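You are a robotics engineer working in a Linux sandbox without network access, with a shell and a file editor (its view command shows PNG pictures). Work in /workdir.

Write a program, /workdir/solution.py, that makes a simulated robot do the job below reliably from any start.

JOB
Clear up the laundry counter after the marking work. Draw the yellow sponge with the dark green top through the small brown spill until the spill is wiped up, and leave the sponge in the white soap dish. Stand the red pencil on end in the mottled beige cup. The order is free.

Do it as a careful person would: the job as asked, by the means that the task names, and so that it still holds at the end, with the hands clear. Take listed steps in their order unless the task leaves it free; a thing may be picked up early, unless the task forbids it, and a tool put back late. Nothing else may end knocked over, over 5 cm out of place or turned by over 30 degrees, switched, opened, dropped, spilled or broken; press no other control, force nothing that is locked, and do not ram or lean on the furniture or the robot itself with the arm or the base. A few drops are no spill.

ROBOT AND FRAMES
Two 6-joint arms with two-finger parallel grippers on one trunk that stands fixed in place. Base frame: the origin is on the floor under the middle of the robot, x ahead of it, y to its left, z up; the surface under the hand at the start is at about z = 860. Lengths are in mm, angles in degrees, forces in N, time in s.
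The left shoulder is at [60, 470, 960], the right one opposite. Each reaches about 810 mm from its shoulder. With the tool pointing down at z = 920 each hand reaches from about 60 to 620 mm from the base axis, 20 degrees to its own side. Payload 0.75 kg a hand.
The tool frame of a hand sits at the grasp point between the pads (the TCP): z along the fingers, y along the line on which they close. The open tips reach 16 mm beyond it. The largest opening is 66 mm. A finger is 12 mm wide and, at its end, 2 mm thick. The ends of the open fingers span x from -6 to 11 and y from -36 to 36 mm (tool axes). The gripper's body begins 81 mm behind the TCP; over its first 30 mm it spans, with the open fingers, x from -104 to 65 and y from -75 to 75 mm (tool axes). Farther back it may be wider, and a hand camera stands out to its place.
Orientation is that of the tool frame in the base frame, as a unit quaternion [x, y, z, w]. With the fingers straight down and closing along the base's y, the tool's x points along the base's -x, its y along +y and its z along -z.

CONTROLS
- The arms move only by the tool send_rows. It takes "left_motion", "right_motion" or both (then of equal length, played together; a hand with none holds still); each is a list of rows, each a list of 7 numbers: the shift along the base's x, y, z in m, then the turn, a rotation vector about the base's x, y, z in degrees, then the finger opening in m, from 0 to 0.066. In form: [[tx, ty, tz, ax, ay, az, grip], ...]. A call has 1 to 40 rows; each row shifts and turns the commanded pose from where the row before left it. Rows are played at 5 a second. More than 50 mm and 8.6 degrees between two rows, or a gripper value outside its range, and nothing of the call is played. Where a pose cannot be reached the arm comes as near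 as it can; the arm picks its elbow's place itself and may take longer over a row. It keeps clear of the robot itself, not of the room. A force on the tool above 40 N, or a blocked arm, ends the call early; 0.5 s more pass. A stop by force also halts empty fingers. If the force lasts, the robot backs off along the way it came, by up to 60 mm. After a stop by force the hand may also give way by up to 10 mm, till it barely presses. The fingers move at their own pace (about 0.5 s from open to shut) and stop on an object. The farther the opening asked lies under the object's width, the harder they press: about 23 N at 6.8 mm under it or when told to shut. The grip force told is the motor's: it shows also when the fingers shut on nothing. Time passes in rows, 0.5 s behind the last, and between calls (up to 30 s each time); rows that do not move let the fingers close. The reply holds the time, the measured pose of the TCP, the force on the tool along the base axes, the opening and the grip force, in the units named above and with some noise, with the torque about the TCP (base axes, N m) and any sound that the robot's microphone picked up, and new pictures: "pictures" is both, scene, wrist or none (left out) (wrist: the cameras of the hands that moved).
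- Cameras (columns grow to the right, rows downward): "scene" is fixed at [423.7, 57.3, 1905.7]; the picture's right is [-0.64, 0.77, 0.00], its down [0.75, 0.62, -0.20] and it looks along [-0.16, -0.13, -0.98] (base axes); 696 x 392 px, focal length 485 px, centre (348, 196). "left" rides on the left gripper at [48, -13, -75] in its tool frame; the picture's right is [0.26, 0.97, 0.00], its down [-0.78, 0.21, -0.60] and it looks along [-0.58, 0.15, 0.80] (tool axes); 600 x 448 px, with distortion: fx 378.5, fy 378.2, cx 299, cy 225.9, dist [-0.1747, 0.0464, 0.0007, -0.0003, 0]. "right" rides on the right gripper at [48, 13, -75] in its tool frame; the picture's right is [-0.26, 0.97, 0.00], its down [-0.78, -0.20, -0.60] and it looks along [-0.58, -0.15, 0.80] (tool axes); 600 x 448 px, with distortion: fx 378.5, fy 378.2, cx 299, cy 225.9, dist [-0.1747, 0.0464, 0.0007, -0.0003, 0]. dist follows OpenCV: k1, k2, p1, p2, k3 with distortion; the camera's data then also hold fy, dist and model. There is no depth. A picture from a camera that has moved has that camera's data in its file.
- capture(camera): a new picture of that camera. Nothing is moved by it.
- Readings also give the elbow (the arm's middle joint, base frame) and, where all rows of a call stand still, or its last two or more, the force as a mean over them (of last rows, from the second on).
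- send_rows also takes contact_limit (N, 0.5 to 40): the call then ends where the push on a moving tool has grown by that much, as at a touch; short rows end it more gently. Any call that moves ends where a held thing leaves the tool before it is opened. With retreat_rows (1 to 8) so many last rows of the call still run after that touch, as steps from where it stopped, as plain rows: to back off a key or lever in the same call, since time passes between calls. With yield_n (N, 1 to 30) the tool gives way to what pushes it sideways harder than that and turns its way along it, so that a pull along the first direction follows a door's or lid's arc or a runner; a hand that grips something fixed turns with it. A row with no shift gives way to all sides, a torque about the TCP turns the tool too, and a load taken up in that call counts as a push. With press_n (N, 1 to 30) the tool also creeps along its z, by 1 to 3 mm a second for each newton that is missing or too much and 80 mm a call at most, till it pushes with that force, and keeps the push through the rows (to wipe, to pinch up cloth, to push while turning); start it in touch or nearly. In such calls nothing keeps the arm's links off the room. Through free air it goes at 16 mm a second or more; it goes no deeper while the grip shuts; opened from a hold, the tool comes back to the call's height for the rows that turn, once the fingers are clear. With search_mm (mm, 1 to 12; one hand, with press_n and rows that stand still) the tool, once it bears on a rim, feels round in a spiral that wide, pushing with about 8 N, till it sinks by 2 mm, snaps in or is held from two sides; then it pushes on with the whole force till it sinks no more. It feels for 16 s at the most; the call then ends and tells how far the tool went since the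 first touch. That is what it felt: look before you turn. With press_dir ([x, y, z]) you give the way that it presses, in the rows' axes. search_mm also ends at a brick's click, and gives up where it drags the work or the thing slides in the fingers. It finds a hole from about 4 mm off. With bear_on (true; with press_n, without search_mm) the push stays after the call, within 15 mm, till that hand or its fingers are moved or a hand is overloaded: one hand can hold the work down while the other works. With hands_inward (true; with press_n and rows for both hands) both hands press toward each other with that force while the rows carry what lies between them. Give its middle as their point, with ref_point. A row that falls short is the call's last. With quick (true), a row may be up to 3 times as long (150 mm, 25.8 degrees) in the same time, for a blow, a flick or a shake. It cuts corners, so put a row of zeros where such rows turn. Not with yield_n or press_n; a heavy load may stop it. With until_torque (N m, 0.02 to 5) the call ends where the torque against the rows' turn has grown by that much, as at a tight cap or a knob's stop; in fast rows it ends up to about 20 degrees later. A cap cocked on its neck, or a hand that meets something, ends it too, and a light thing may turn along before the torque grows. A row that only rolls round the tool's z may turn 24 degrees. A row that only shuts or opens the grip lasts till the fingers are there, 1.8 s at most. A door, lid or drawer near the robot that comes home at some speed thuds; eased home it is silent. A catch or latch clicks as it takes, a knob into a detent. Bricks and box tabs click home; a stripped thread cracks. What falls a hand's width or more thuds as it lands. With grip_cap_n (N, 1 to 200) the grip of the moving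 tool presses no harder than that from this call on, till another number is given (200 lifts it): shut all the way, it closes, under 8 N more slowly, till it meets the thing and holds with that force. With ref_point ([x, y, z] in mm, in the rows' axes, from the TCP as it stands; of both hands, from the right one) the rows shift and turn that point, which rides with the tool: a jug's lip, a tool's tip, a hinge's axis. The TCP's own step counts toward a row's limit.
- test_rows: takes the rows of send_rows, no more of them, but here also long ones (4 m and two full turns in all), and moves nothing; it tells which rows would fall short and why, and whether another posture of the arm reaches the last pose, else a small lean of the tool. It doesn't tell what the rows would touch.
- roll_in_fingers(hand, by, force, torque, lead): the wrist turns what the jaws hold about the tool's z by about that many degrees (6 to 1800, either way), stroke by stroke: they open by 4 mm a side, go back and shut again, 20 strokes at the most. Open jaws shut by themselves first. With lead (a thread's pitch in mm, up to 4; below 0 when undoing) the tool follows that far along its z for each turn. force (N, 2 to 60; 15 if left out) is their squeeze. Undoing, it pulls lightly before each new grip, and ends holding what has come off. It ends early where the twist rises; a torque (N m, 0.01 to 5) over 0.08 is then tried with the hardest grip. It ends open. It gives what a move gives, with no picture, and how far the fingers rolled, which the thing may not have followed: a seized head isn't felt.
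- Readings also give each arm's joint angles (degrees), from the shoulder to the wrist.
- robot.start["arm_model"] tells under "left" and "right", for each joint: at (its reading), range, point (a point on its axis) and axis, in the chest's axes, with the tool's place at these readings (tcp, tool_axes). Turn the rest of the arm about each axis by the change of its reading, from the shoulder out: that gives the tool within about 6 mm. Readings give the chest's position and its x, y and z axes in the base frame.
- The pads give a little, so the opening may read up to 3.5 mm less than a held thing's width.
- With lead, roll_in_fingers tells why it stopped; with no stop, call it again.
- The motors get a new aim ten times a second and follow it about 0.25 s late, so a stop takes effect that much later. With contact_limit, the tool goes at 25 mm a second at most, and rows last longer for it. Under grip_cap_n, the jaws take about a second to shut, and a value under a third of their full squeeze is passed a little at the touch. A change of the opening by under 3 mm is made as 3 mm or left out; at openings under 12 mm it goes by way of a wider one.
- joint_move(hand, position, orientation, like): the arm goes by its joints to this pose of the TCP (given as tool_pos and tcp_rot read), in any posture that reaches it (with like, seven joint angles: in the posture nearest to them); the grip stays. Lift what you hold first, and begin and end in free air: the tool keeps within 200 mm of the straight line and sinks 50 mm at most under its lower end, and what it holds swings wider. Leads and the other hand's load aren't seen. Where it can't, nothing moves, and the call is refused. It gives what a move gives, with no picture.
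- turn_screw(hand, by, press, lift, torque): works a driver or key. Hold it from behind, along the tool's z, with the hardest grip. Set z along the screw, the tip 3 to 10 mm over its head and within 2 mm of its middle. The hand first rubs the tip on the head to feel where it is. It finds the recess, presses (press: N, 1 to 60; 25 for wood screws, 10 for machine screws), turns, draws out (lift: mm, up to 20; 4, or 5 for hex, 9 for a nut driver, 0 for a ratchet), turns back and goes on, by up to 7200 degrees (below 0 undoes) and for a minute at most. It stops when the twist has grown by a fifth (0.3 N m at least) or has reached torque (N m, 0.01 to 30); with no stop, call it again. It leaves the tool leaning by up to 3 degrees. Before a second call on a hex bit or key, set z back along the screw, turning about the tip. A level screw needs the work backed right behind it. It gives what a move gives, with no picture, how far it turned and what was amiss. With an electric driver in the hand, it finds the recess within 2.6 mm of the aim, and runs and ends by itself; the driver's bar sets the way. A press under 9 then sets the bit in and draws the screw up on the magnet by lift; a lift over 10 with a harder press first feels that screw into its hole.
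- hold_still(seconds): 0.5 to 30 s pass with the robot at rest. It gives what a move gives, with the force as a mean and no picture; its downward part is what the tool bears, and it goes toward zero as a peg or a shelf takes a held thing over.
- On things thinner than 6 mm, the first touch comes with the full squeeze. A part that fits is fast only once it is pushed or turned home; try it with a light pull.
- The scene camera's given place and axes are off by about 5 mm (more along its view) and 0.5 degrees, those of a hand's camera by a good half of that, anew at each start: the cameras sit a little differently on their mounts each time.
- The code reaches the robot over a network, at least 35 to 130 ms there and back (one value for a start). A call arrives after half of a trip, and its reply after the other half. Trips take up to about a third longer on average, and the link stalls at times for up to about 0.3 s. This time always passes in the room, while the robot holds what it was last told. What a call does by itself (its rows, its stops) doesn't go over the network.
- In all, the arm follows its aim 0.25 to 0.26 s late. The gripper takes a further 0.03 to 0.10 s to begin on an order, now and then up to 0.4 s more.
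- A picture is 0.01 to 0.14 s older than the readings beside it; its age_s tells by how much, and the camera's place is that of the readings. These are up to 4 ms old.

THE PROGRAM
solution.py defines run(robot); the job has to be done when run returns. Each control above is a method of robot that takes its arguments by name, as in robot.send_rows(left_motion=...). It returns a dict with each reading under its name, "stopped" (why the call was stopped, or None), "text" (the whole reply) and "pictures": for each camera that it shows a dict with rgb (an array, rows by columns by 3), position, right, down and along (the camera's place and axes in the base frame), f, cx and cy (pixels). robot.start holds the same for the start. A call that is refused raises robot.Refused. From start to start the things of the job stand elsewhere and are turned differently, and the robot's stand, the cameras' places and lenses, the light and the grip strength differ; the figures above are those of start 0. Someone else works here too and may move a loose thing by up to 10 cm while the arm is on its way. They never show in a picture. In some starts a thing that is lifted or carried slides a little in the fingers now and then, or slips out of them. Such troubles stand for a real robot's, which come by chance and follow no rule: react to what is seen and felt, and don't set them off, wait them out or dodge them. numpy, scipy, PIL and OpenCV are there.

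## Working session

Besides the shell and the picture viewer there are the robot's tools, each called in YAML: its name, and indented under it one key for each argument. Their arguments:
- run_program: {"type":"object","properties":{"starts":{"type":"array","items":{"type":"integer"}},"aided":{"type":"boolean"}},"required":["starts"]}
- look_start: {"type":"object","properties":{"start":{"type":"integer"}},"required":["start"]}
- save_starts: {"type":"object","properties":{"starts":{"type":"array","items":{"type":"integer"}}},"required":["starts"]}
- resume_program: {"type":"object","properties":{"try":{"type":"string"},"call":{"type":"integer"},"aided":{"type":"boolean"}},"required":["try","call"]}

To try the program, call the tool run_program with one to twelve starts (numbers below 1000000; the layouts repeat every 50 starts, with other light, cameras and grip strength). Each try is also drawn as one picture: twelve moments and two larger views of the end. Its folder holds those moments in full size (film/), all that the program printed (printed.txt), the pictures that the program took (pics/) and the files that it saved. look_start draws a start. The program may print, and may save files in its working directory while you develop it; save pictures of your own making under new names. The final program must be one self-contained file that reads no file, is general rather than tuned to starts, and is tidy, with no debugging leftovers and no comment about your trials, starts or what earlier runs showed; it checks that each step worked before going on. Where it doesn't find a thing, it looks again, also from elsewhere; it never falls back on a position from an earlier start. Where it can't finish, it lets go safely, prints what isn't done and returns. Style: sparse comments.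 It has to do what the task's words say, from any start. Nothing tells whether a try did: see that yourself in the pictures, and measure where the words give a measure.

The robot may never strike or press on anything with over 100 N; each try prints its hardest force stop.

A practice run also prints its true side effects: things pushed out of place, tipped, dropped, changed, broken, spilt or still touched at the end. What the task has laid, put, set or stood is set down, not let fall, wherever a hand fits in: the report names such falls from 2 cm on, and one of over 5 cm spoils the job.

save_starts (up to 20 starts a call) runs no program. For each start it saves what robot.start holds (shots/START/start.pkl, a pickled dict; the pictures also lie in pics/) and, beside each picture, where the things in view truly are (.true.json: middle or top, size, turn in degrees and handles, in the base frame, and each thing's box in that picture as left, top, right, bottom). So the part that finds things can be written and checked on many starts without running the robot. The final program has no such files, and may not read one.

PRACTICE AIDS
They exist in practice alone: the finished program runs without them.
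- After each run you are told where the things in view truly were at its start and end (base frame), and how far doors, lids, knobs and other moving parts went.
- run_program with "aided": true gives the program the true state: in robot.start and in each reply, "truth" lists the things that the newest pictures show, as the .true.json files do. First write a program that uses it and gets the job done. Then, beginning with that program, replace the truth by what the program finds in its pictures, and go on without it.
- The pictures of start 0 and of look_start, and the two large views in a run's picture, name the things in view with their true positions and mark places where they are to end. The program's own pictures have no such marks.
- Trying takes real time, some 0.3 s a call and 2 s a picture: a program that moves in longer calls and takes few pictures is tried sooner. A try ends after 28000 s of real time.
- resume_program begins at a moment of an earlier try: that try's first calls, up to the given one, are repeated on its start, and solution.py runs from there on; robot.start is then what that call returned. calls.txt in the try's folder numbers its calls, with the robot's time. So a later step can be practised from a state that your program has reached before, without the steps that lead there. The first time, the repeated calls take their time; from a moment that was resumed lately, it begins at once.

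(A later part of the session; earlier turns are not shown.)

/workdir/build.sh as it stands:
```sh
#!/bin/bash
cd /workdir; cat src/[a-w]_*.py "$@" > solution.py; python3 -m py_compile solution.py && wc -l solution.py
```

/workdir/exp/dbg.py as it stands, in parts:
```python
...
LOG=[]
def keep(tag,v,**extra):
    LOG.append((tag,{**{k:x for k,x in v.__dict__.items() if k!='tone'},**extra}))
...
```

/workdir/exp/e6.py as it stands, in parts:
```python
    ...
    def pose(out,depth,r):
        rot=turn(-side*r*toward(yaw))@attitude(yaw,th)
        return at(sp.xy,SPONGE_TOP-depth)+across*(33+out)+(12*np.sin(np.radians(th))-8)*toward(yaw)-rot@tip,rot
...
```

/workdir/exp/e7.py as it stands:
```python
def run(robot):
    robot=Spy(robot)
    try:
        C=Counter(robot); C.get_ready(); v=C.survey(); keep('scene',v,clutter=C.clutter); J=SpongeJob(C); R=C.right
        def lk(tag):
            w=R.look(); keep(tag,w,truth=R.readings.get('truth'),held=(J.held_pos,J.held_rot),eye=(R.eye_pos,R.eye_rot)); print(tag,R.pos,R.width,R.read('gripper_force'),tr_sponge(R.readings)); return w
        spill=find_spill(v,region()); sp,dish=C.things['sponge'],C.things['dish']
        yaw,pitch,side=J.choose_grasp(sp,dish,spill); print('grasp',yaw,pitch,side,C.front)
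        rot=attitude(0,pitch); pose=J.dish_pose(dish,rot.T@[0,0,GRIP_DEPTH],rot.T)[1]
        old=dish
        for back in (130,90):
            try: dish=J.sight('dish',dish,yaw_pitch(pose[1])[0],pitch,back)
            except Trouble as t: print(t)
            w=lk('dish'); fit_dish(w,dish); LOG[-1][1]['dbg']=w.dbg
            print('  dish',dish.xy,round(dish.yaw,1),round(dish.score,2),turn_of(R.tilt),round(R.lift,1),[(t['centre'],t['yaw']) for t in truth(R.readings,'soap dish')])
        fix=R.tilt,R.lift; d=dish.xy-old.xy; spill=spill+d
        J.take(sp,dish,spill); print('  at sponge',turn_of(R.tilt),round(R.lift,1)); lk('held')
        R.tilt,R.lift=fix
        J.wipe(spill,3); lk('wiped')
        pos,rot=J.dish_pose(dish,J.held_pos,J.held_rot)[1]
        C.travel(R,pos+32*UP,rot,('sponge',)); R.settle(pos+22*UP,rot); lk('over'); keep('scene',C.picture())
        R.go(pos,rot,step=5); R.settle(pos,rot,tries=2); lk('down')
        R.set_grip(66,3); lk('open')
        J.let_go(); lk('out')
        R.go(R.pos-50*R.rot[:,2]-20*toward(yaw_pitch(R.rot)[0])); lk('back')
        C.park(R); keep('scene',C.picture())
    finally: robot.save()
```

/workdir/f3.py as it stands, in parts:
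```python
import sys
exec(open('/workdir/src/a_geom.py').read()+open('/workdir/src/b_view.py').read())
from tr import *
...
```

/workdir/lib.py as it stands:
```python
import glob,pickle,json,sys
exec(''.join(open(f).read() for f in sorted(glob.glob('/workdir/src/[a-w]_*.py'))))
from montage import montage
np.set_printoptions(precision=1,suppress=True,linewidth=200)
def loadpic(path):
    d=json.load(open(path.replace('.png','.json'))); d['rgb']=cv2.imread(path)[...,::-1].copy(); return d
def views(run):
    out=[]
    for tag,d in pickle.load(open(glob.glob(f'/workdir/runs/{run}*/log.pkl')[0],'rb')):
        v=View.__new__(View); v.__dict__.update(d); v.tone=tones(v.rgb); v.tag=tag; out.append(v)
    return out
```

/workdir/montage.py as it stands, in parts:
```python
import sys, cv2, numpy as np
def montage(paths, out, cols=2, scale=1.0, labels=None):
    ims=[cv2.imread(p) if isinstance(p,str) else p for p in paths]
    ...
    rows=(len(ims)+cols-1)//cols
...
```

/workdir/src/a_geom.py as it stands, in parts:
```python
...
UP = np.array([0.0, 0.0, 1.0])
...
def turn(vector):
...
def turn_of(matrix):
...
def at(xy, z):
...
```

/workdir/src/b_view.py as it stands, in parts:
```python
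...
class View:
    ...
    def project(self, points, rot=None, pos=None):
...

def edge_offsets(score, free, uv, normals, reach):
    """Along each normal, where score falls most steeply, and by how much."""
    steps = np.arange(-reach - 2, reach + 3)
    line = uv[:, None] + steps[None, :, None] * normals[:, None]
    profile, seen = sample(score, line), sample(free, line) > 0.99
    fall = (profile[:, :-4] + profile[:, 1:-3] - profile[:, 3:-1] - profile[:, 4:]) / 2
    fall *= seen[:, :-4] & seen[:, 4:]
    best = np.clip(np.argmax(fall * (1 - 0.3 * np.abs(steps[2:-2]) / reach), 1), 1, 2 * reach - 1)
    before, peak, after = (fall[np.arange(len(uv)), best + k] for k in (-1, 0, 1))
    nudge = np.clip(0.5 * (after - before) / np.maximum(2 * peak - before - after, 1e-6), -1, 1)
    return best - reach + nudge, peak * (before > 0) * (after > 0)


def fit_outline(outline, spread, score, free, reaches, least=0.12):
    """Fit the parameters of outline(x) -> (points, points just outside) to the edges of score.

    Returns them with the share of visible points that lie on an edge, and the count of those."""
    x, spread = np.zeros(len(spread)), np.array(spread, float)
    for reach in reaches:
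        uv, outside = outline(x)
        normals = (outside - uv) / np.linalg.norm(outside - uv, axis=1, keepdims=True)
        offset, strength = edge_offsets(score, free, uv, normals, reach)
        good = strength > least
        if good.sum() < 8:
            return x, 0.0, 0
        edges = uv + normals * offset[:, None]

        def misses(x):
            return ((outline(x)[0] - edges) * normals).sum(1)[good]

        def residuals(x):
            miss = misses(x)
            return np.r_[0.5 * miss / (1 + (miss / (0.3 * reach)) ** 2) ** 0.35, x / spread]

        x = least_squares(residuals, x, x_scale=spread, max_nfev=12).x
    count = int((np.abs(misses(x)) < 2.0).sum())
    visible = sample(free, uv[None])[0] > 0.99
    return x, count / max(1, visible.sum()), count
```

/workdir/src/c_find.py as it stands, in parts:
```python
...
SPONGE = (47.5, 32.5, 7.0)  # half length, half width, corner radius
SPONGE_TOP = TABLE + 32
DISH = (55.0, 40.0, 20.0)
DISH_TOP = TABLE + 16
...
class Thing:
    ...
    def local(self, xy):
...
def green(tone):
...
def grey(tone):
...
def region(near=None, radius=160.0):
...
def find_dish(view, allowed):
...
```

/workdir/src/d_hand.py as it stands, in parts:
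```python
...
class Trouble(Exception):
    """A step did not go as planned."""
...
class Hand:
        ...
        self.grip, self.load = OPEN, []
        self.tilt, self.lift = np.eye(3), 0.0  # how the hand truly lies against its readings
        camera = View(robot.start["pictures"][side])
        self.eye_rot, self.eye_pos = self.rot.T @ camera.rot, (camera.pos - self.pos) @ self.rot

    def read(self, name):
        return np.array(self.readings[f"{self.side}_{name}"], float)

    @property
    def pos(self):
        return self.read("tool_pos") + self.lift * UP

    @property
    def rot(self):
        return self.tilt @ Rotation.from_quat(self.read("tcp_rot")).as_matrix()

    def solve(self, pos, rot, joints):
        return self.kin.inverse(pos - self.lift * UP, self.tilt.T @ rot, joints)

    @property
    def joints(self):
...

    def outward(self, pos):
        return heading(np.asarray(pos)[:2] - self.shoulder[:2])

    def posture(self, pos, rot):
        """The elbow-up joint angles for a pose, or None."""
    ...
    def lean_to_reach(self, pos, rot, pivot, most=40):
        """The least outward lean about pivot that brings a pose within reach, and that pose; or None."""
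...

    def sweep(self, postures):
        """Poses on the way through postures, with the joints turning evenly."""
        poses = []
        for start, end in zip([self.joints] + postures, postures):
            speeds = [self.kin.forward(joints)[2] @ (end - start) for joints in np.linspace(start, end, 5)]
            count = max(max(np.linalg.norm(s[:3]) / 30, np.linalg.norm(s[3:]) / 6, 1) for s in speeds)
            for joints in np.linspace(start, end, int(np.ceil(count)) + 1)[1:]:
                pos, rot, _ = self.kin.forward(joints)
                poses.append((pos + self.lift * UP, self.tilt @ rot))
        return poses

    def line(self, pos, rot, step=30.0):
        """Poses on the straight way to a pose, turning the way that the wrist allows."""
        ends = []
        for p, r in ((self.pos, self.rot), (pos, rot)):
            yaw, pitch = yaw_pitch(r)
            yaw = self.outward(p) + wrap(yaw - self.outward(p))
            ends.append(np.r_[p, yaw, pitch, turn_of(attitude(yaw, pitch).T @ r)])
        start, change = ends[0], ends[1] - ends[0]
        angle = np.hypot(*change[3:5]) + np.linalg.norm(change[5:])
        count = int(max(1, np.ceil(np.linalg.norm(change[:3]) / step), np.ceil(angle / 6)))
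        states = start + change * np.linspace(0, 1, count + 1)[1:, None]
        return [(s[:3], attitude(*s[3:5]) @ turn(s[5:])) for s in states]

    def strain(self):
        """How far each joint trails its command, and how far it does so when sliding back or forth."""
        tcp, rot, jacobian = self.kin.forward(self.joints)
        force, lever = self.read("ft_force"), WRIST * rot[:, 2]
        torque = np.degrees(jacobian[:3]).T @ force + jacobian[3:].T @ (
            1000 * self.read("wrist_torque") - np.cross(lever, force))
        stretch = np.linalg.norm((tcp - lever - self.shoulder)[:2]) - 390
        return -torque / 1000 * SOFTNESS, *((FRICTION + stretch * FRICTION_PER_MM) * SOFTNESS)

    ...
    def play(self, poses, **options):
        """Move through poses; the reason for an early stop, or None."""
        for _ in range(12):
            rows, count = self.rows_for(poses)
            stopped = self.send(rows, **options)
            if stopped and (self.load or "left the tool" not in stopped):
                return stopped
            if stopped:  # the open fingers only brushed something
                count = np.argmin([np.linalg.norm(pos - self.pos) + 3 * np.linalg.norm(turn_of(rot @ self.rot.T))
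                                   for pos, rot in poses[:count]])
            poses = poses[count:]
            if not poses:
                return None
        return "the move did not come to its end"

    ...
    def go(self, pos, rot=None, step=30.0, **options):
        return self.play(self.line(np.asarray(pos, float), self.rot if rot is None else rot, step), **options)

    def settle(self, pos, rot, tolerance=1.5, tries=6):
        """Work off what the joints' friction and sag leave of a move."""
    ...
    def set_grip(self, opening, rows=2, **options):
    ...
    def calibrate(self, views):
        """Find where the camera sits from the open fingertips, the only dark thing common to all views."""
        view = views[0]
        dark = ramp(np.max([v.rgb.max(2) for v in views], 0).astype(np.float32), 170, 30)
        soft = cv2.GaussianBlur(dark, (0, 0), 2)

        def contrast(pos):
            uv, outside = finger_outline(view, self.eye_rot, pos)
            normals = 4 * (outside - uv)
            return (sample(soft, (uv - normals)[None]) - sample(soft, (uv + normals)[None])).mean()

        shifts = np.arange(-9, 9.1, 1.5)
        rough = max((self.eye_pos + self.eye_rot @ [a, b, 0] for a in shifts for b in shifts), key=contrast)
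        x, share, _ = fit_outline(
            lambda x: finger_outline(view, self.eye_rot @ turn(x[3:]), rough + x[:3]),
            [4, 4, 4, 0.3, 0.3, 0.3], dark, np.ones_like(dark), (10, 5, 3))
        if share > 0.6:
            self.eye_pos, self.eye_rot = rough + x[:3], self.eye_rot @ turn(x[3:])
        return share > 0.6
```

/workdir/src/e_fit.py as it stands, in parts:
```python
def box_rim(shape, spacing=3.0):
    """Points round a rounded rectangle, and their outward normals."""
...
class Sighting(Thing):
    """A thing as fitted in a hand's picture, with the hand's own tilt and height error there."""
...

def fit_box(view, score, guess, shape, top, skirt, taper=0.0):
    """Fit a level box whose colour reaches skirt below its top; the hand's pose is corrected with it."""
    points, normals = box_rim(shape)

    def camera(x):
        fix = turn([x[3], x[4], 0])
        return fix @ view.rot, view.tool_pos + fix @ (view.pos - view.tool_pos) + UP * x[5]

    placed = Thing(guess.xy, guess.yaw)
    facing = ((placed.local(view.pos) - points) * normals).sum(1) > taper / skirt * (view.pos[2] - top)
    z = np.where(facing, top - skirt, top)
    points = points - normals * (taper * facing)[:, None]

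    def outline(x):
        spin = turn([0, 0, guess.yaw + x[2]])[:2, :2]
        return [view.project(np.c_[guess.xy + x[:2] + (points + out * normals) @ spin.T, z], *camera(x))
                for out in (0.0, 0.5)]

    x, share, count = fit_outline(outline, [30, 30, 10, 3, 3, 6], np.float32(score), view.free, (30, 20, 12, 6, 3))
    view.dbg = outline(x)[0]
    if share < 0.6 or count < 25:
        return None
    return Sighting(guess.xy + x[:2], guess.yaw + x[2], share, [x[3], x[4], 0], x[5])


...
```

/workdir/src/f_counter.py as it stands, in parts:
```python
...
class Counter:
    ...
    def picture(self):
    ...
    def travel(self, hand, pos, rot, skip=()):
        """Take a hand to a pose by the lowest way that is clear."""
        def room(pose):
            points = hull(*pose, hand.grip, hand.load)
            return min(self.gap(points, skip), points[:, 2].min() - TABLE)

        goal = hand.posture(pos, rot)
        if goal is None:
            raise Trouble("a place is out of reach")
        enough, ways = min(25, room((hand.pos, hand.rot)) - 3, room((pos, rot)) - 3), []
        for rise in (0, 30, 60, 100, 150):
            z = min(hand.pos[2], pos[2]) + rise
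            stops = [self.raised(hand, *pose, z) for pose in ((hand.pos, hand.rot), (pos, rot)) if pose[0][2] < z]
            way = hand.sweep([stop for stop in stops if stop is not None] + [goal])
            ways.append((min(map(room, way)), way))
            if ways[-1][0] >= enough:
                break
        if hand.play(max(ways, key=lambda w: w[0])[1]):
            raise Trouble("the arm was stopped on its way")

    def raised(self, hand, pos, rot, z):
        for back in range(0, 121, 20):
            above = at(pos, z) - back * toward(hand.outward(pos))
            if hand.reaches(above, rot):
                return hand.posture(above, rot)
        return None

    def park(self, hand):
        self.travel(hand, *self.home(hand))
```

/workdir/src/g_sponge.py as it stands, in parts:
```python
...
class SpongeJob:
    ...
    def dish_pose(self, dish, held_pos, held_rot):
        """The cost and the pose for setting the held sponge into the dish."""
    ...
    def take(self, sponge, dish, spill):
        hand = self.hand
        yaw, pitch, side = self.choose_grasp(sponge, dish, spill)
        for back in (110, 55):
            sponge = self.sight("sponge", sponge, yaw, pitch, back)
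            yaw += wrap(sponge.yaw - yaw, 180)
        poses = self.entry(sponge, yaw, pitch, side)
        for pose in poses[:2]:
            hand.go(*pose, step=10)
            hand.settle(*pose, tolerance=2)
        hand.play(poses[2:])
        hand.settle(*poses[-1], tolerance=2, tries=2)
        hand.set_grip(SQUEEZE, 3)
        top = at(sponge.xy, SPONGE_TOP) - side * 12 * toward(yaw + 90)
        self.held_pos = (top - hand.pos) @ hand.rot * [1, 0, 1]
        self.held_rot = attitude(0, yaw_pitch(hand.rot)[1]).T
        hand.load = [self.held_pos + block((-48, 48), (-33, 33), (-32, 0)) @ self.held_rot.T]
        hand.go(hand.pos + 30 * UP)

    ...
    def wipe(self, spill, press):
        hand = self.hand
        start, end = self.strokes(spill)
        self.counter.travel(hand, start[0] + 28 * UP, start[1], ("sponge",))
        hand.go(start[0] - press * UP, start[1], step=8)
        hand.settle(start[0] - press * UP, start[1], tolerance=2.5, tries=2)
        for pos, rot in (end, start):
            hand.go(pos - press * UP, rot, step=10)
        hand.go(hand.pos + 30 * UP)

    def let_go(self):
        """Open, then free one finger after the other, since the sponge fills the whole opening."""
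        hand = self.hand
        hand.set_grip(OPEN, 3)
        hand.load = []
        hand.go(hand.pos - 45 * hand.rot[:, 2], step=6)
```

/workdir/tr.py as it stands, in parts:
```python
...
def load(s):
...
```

View /workdir/tmp/m.png

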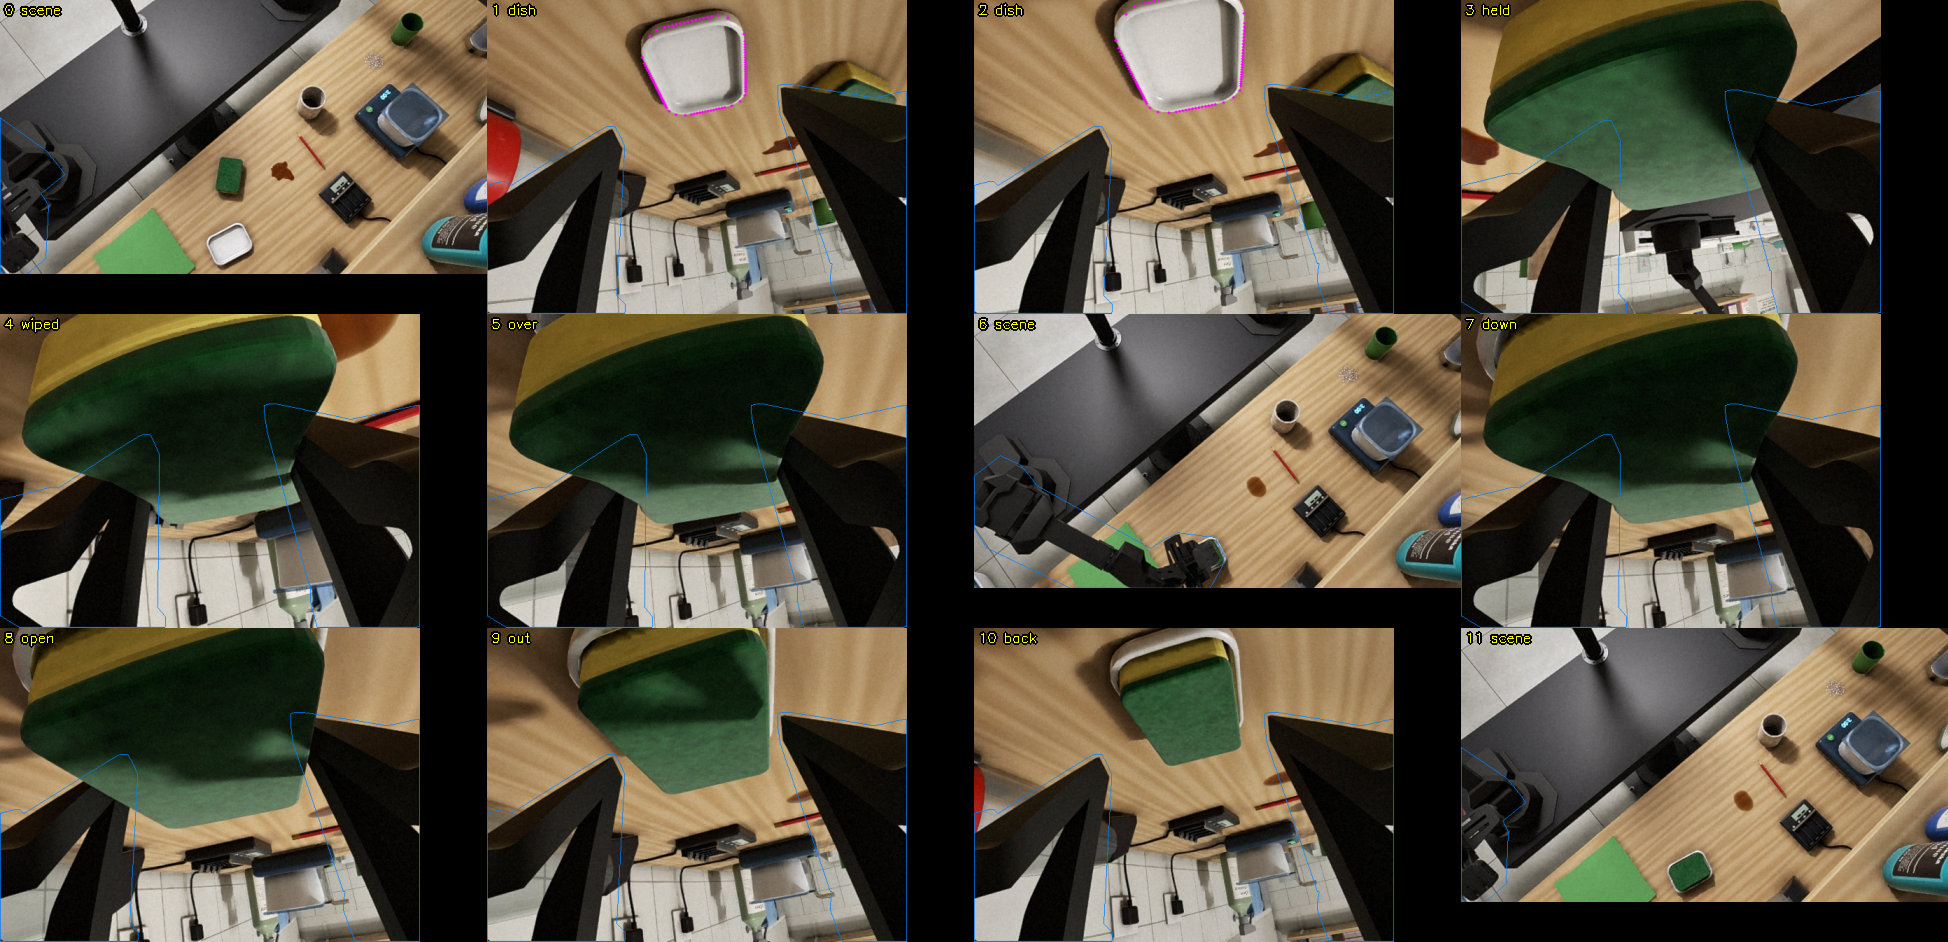

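```bash
cd /workdir && python3 - <<'E'
from lib import *
ims=[];L=[]
for run in ('008_start3','010_start3','012_start3'):
    fs=sorted(glob.glob(f'runs/{run}/film/*.png')); print(run,[f.split('/')[-1] for f in fs])
    for f in fs[:12]:
        im=cv2.imread(f); h,w=im.shape[:2]; s=w/696
        ims.append(cv2.resize(im[int(190*s):int(300*s),int(350*s):int(460*s)],(150,150))); L.append(f.split('/')[-1][:-4])
montage(ims,'tmp/m.png',12,1,L)
E
```

```text
008_start3 ['00_0s.png', '01_5s.png', '02_12s.png', '03_22s.png', '04_29s.png', '05_36s.png', '06_43s.png', '07_50s.png', '08_55s.png', '09_67s.png', '10_74s.png', '11_78s.png']
010_start3 ['00_0s.png', '01_11s.png', '02_16s.png', '03_27s.png', '04_38s.png', '05_49s.png', '06_66s.png', '07_78s.png', '08_89s.png', '09_99s.png', '10_111s.png', '11_120s.png']
012_start3 ['00_0s.png', '01_5s.png', '02_11s.png', '03_17s.png', '04_28s.png', '05_34s.png', '06_45s.png', '07_52s.png', '08_62s.png', '09_67s.png', '10_77s.png', '11_77s.png']
```

View /workdir/tmp/m.png

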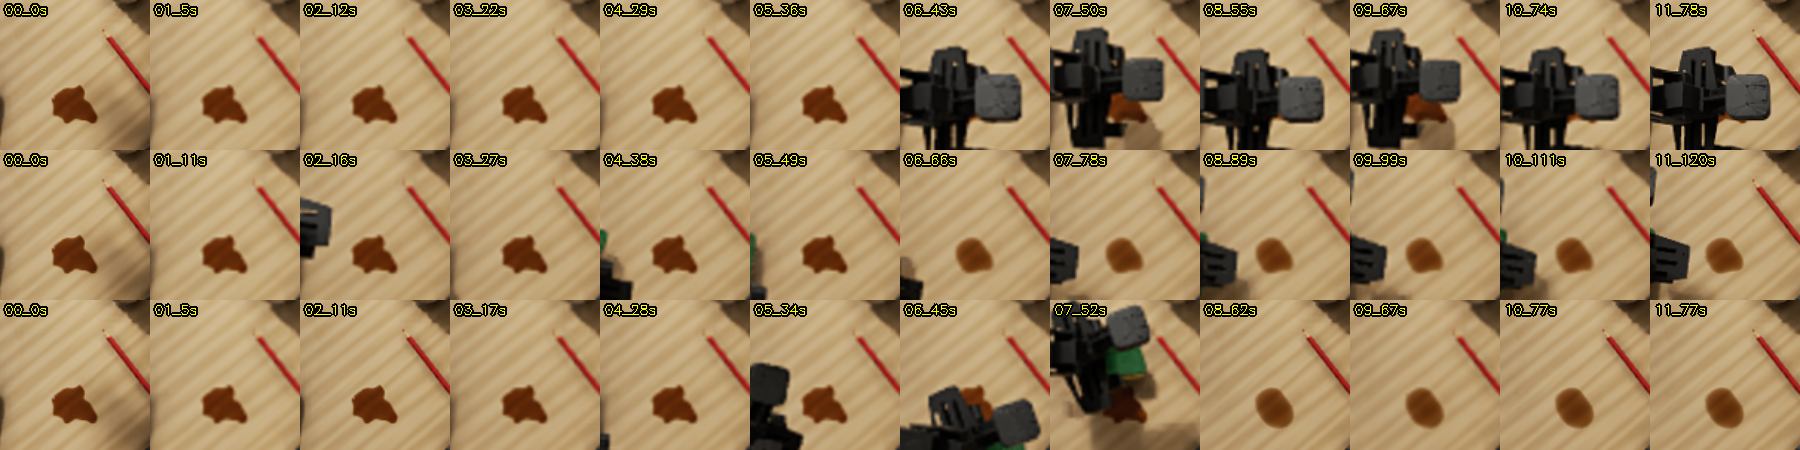

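```bash
cd /workdir && python3 - <<'E'
from lib import *
ims=[]
for run in('012_start3','012_start4'):
  for v in views(run):
    if v.tag=='dish':
        im=v.rgb[...,::-1].copy(); c=np.int32(v.dbg.mean(0)); x0=max(0,c[0]-130); 
        sc=np.uint8(255*grey(v.tone))[0:220,x0:x0+260]
        a=cv2.resize(im[0:220,x0:x0+260],None,fx=2,fy=2,interpolation=cv2.INTER_CUBIC)
        for u in v.dbg: cv2.circle(a,tuple(np.int32((u-[x0,0]+.25)*32)),16,(255,0,255),-1,16,4)
        ims.append(np.vstack([a,cv2.cvtColor(cv2.resize(sc,None,fx=2,fy=2),cv2.COLOR_GRAY2BGR)]))
cv2.imwrite('tmp/m.png',np.hstack(ims))
E
```

```text
(no output)
```

View /workdir/tmp/m.png

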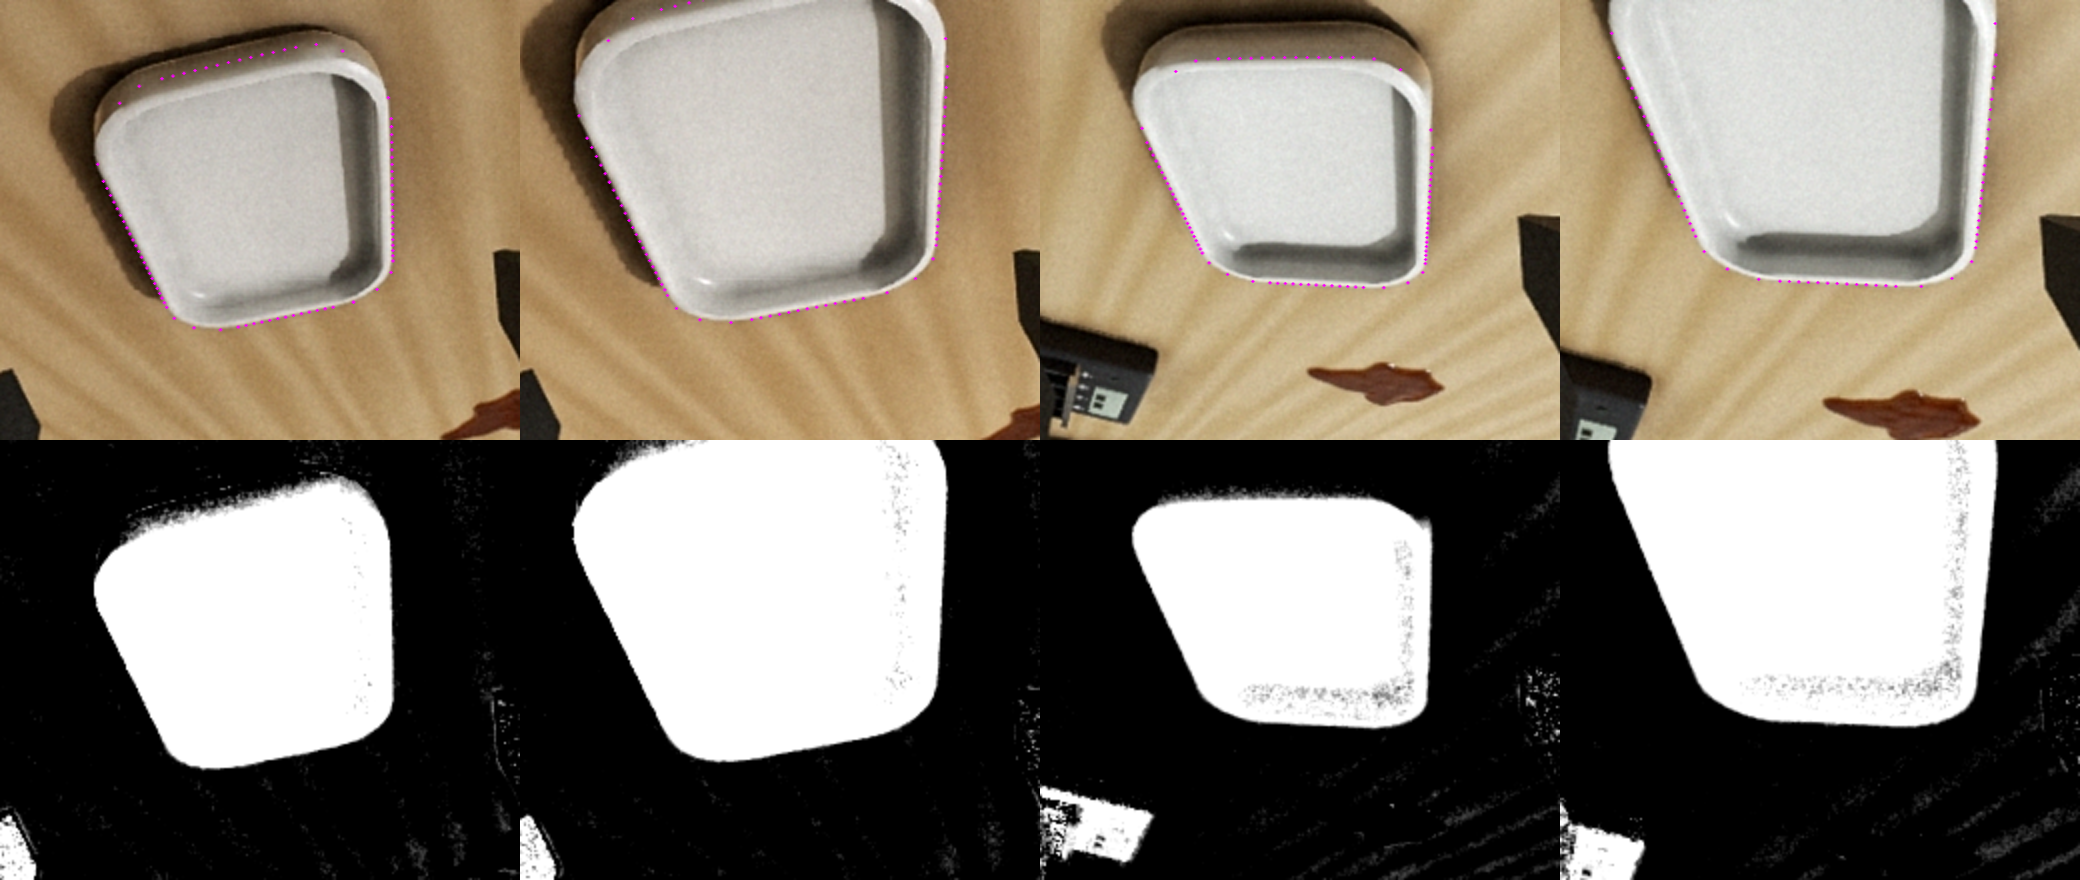

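```bash
cd /workdir && python3 - <<'E'
s=open('src/b_view.py').read()
s=s.replace("def fit_outline(outline, spread, score, free, reaches, least=0.12):","def fit_outline(outline, spread, stages, free, least=0.12):")
s=s.replace("to the edges of score.\n","to edges, in stages of (score, reach).\n")
s=s.replace("    for reach in reaches:\n","    for score, reach in stages:\n").replace("edge_offsets(score, free, uv","edge_offsets(np.float32(score), free, uv")
open('src/b_view.py','w').write(s)
s=open('src/d_hand.py').read()
s=s.replace("dark, np.ones_like(dark), (10, 5, 3))","[(dark, reach) for reach in (10, 5, 3)], np.ones_like(dark))")
open('src/d_hand.py','w').write(s)
s=open('src/e_fit.py').read()
s=s[:s.index("def fit_box")]+'''def fit_box(view, guess, shape, top, skirt, score, fine=None):
    """Fit a level box whose colour reaches skirt below its top; the hand's pose is corrected with it."""
    points, normals = box_rim(shape)
    facing = ((guess.local(view.pos) - points) * normals).sum(1) > 0
    z = np.where(facing, top - skirt, top)

    def outline(x):
        fix, spin = turn([x[3], x[4], 0]), turn([0, 0, guess.yaw + x[2]])[:2, :2]
        camera = fix @ view.rot, view.tool_pos + fix @ (view.pos - view.tool_pos) + UP * x[5]
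        return [view.project(np.c_[guess.xy + x[:2] + (points + out * normals) @ spin.T, z], *camera)
                for out in (0.0, 0.5)]

    stages = [(score, reach) for reach in (30, 20, 12, 6)] + [(score if fine is None else fine, 3)] * 2
    x, share, count = fit_outline(outline, [30, 30, 10, 2, 2, 5], stages, view.free)
    view.dbg = outline(x)[0]
    if share < 0.6 or count < 25:
        return None
    return Sighting(guess.xy + x[:2], guess.yaw + x[2], share, [x[3], x[4], 0], x[5])


def fit_sponge(view, guess, top=SPONGE_TOP):
    return fit_box(view, guess, SPONGE, top, 7.0, green(view.tone))


def fit_dish(view, guess):
    return fit_box(view, guess, DISH, DISH_TOP - 1.5, 1.5, grey(view.tone), view.rgb[..., 2] / 100)
'''
open('src/e_fit.py','w').write(s)
E
python3 - <<'E'
from lib import *
ims=[]
for run in('012_start3','012_start4'):
  st,calls=pickle.load(open(f'runs/{run}/calls.pkl','rb'))
  raws=[r for n,k,r in calls if k.get('pictures')]
  for v in views(run):
    if v.tag=='dish':
        r=min(raws,key=lambda r:np.linalg.norm(np.array(r['right_tool_pos'][:2])-v.tool_pos[:2]))
        lift0=v.tool_pos[2]-r['right_tool_pos'][2]; t0=turn_of(v.tool_rot@Rotation.from_quat(r['right_tcp_rot']).as_matrix().T)
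        f=fit_dish(v,find_dish(v,region())); print(f.xy,round(f.yaw,1),round(f.score,2),t0+f.tilt,round(lift0+f.lift,1),[(t['centre'],t['yaw']) for t in v.truth if t['name']=='soap dish'])
        im=v.rgb[...,::-1].copy(); c=np.int32(v.dbg.mean(0)); x0=max(0,c[0]-130); 
        a=cv2.resize(im[0:220,x0:x0+260],None,fx=2,fy=2,interpolation=cv2.INTER_CUBIC)
        for u in v.dbg: cv2.circle(a,tuple(np.int32((u-[x0,0]+.25)*32)),16,(255,0,255),-1,16,4)
        ims.append(a)
cv2.imwrite('tmp/m.png',np.hstack(ims))
E
```

```text
Traceback (most recent call last):
  File "<stdin>", line 1, in <module>
  File "/workdir/lib.py", line 2, in <module>
    exec(''.join(open(f).read() for f in sorted(glob.glob('/workdir/src/[a-w]_*.py'))))
    ~~~~^^^^^^^^^^^^^^^^^^^^^^^^^^^^^^^^^^^^^^^^^^^^^^^^^^^^^^^^^^^^^^^^^^^^^^^^^^^^^^^
  File "<string>", line 144
    def edge_offsets(np.float32(score), free, uv, normals, reach):
                       ^
SyntaxError: invalid syntax
```

View /workdir/tmp/m.png

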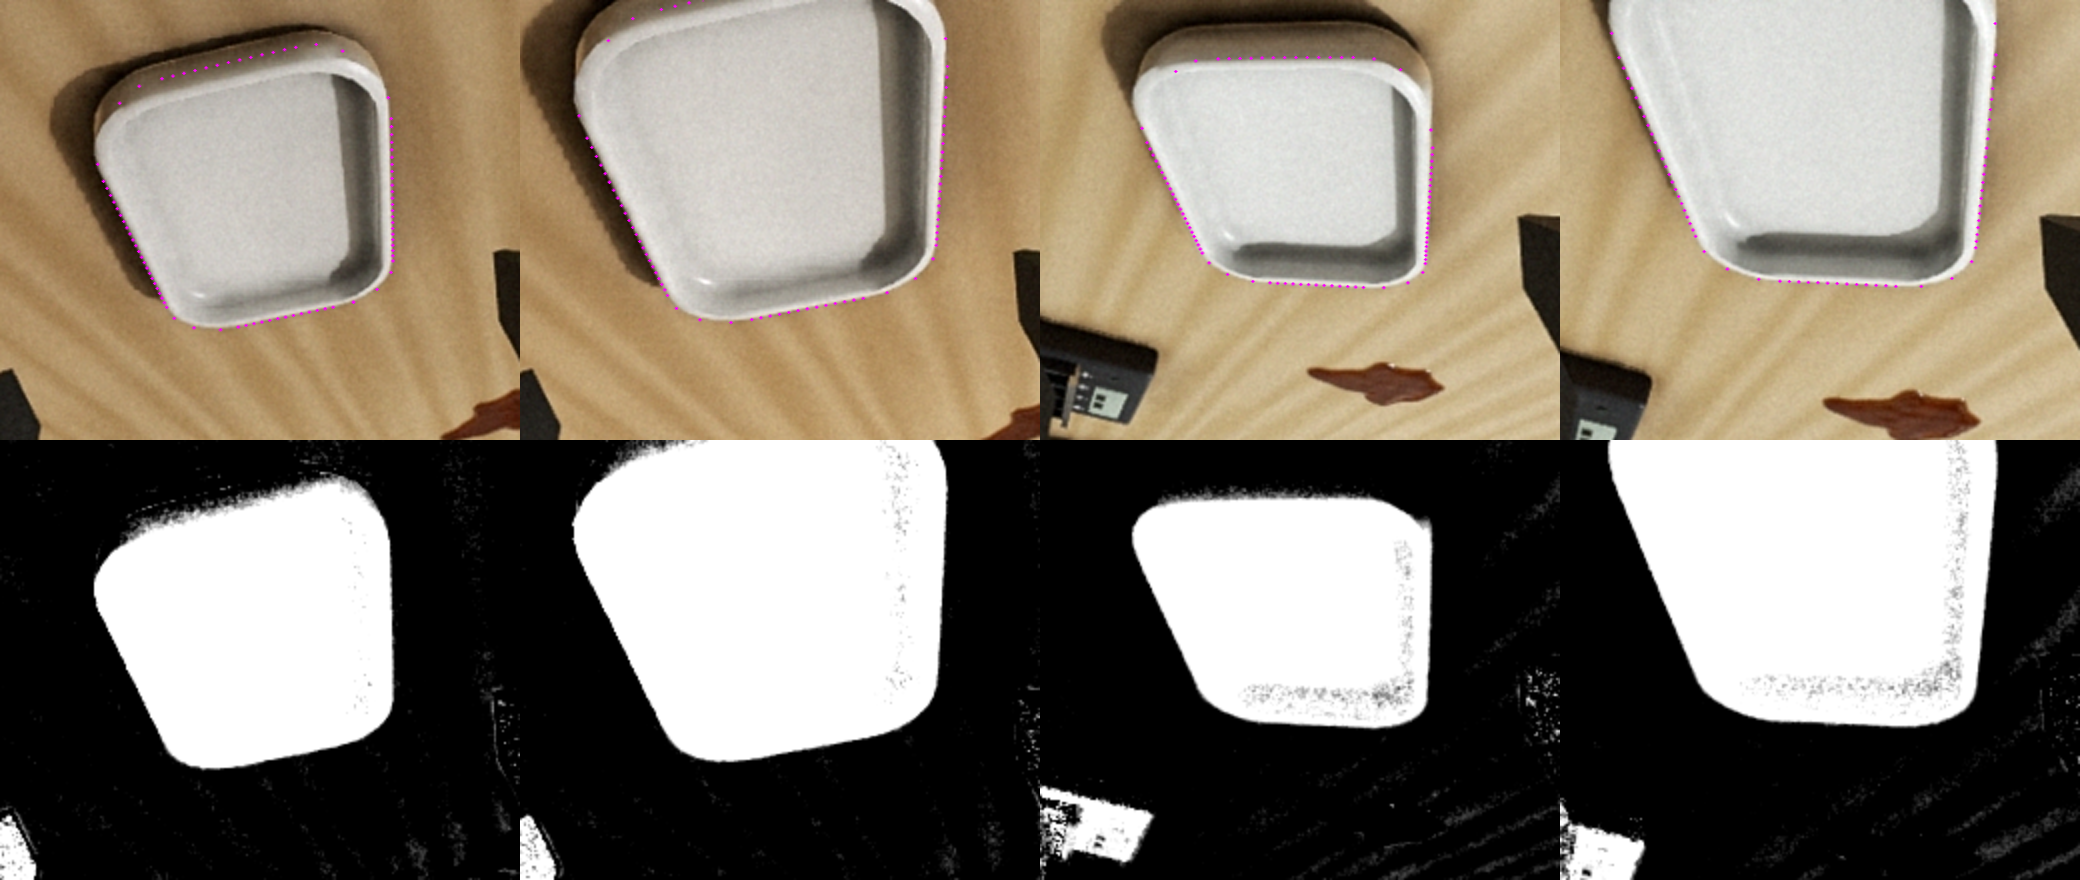

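```bash
cd /workdir && sed -i 's/def edge_offsets(np.float32(score),/def edge_offsets(score,/' src/b_view.py && cat > a5.py <<'E'
from lib import *
ims=[]
for run in sys.argv[1:]:
  st,calls=pickle.load(open(f'runs/{run}/calls.pkl','rb'))
  raws=[r for n,k,r in calls if k.get('pictures')]
  for v in views(run):
    if v.tag=='dish':
        r=min(raws,key=lambda r:np.linalg.norm(np.array(r['right_tool_pos'][:2])-v.tool_pos[:2]))
        lift0=v.tool_pos[2]-r['right_tool_pos'][2]; t0=turn_of(v.tool_rot@Rotation.from_quat(r['right_tcp_rot']).as_matrix().T)
        f=fit_dish(v,find_dish(v,region())); print(f.xy,round(f.yaw,1),round(f.score,2),t0+f.tilt,round(lift0+f.lift,1),[(t['centre'],t['yaw']) for t in v.truth if t['name']=='soap dish'])
        im=v.rgb[...,::-1].copy(); c=np.int32(v.dbg.mean(0)); x0=max(0,c[0]-130); 
        a=cv2.resize(im[0:220,x0:x0+260],None,fx=2,fy=2,interpolation=cv2.INTER_CUBIC)
        for u in v.dbg: cv2.circle(a,tuple(np.int32((u-[x0,0]+.25)*32)),16,(255,0,255),-1,16,4)
        ims.append(a)
cv2.imwrite('tmp/m.png',np.hstack(ims))
E
python3 a5.py 012_start3 012_start4
```

```text
[ 531.4 -220. ] 74.4 0.99 [-1.5 -0.7 -0. ] -4.0 [([529.0, -221.0, 868.0], -105.0)]
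[ 532.1 -220.1] 74.3 0.99 [-1.6 -1.2  0. ] -3.0 [([529.0, -221.0, 868.0], -105.0)]
[ 583.1 -128.1] 116.9 0.99 [0.4 1.9 0. ] -0.4 [([583.0, -133.0, 868.0], -62.0)]
[ 580.8 -125.7] 116.8 1.0 [ 1.   2.4 -0.1] -0.4 [([583.0, -133.0, 868.0], -62.0)]
```

```bash
cd /workdir && python3 - <<'E'
s=open('src/d_hand.py').read()
s=s.replace('''    def sweep(self''','''    def above(self, pos, rot, rise):
        found = self.lean_to_reach(pos + rise * UP, rot, pos + rise * UP)
        if not found:
            raise Trouble("a place is out of reach")
        return found[1]

    def sweep(self''')
a=s.index("    def line(self"); b=s.index("    def strain(self")
s=s[:a]+'''    def line(self, stops, step):
        """Poses on the straight way through stops."""
        poses = []
        for (pos, rot), (next_pos, next_rot) in zip([(self.pos, self.rot)] + stops, stops):
            spin = turn_of(next_rot @ rot.T)
            count = int(max(np.linalg.norm(next_pos - pos) / step, np.linalg.norm(spin) / 6)) + 1
            poses += [(pos + (next_pos - pos) * k, turn(spin * k) @ rot) for k in np.arange(1, count + 1) / count]
        return poses

'''+s[b:]
s=s.replace("self.line(np.asarray(pos, float), self.rot if rot is None else rot, step)","self.line([(pos, self.rot if rot is None else rot)], step)")
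s=s.replace('''            if stopped and (self.load or "left the tool" not in stopped):
                return stopped
            if stopped:  # the open fingers only brushed something
''','''            if stopped and ("left the tool" not in stopped or self.load and not self.holds):
                return stopped
            if stopped:  # soft foam sets that stop off without leaving the fingers
''')
s=s.replace('''    def outward(self''','''    @property
    def holds(self):
        return self.read("gripper_force") > 1.5 and self.width > 3

    def outward(self''')
open('src/d_hand.py','w').write(s)

s=open('src/f_counter.py').read()
a=s.index("    def raised("); b=s.index("    def park(")
s=s[:a]+s[b:]
s=s.replace('''            stops = [self.raised(hand, *pose, z) for pose in ((hand.pos, hand.rot), (pos, rot)) if pose[0][2] < z]
            way = hand.sweep([stop for stop in stops if stop is not None] + [goal])
''','''            stops = [hand.lean_to_reach(at(p, z), r, at(p, z)) for p, r in ((hand.pos, hand.rot), (pos, rot)) if p[2] < z]
            way = hand.sweep([hand.posture(*stop[1]) for stop in stops if stop] + [goal])
''')
open('src/f_counter.py','w').write(s)

s=open('src/g_sponge.py').read()
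a=s.index("        self.counter.travel(hand, start[0] + 28"); b=s.index("    def let_go")
s=s[:a]+'''        self.counter.travel(hand, *hand.above(*start, 25), ("sponge",))
        hand.settle(*hand.above(*start, 10), tolerance=2.5)
        low = [(pos - press * UP, rot) for pos, rot in (start, end, start)]
        hand.play(hand.line(low + [hand.above(*start, 28)], 12))

'''+s[b:]
s=s.replace("hand.go(hand.pos + 30 * UP)","hand.go(*hand.above(hand.pos, hand.rot, 30))")
open('src/g_sponge.py','w').write(s)

s=open('exp/e7.py').read()
s=s.replace("for back in (130,90):","for back in (200,160,120,85):").replace("        R.tilt,R.lift=fix\n        J.wipe(spill,3); lk('wiped')\n","""        for press in (9,9):
            J.wipe(spill,press); lk('wiped')
            pos,rot=J.dish_pose(dish,J.held_pos,J.held_rot)[1]
            C.travel(R,*R.above(pos,rot,32),('sponge',)); keep('scene',C.picture())
        print('  lift',R.lift); R.tilt=fix[0]
""").replace("C.travel(R,pos+32*UP,rot,('sponge',)); R.settle(pos+22*UP,rot); lk('over'); keep('scene',C.picture())","R.settle(*R.above(pos,rot,20)); lk('over')")
s=s.replace("            w=lk('dish'); fit_dish(w,dish); LOG[-1][1]['dbg']=w.dbg\n","            keep('dish',R.last,truth=R.readings['truth'])\n").replace("lk('out')","").replace("R.set_grip(66,3); lk('open')","")
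open('exp/e7.py','w').write(s)
open('exp/dbg.py','a').write('''_look=Hand.look
def _l(self):
    self.last=_look(self); return self.last
Hand.look=_l
''')
E
./build.sh exp/dbg.py exp/e7.py
```

```text
938 solution.py
```

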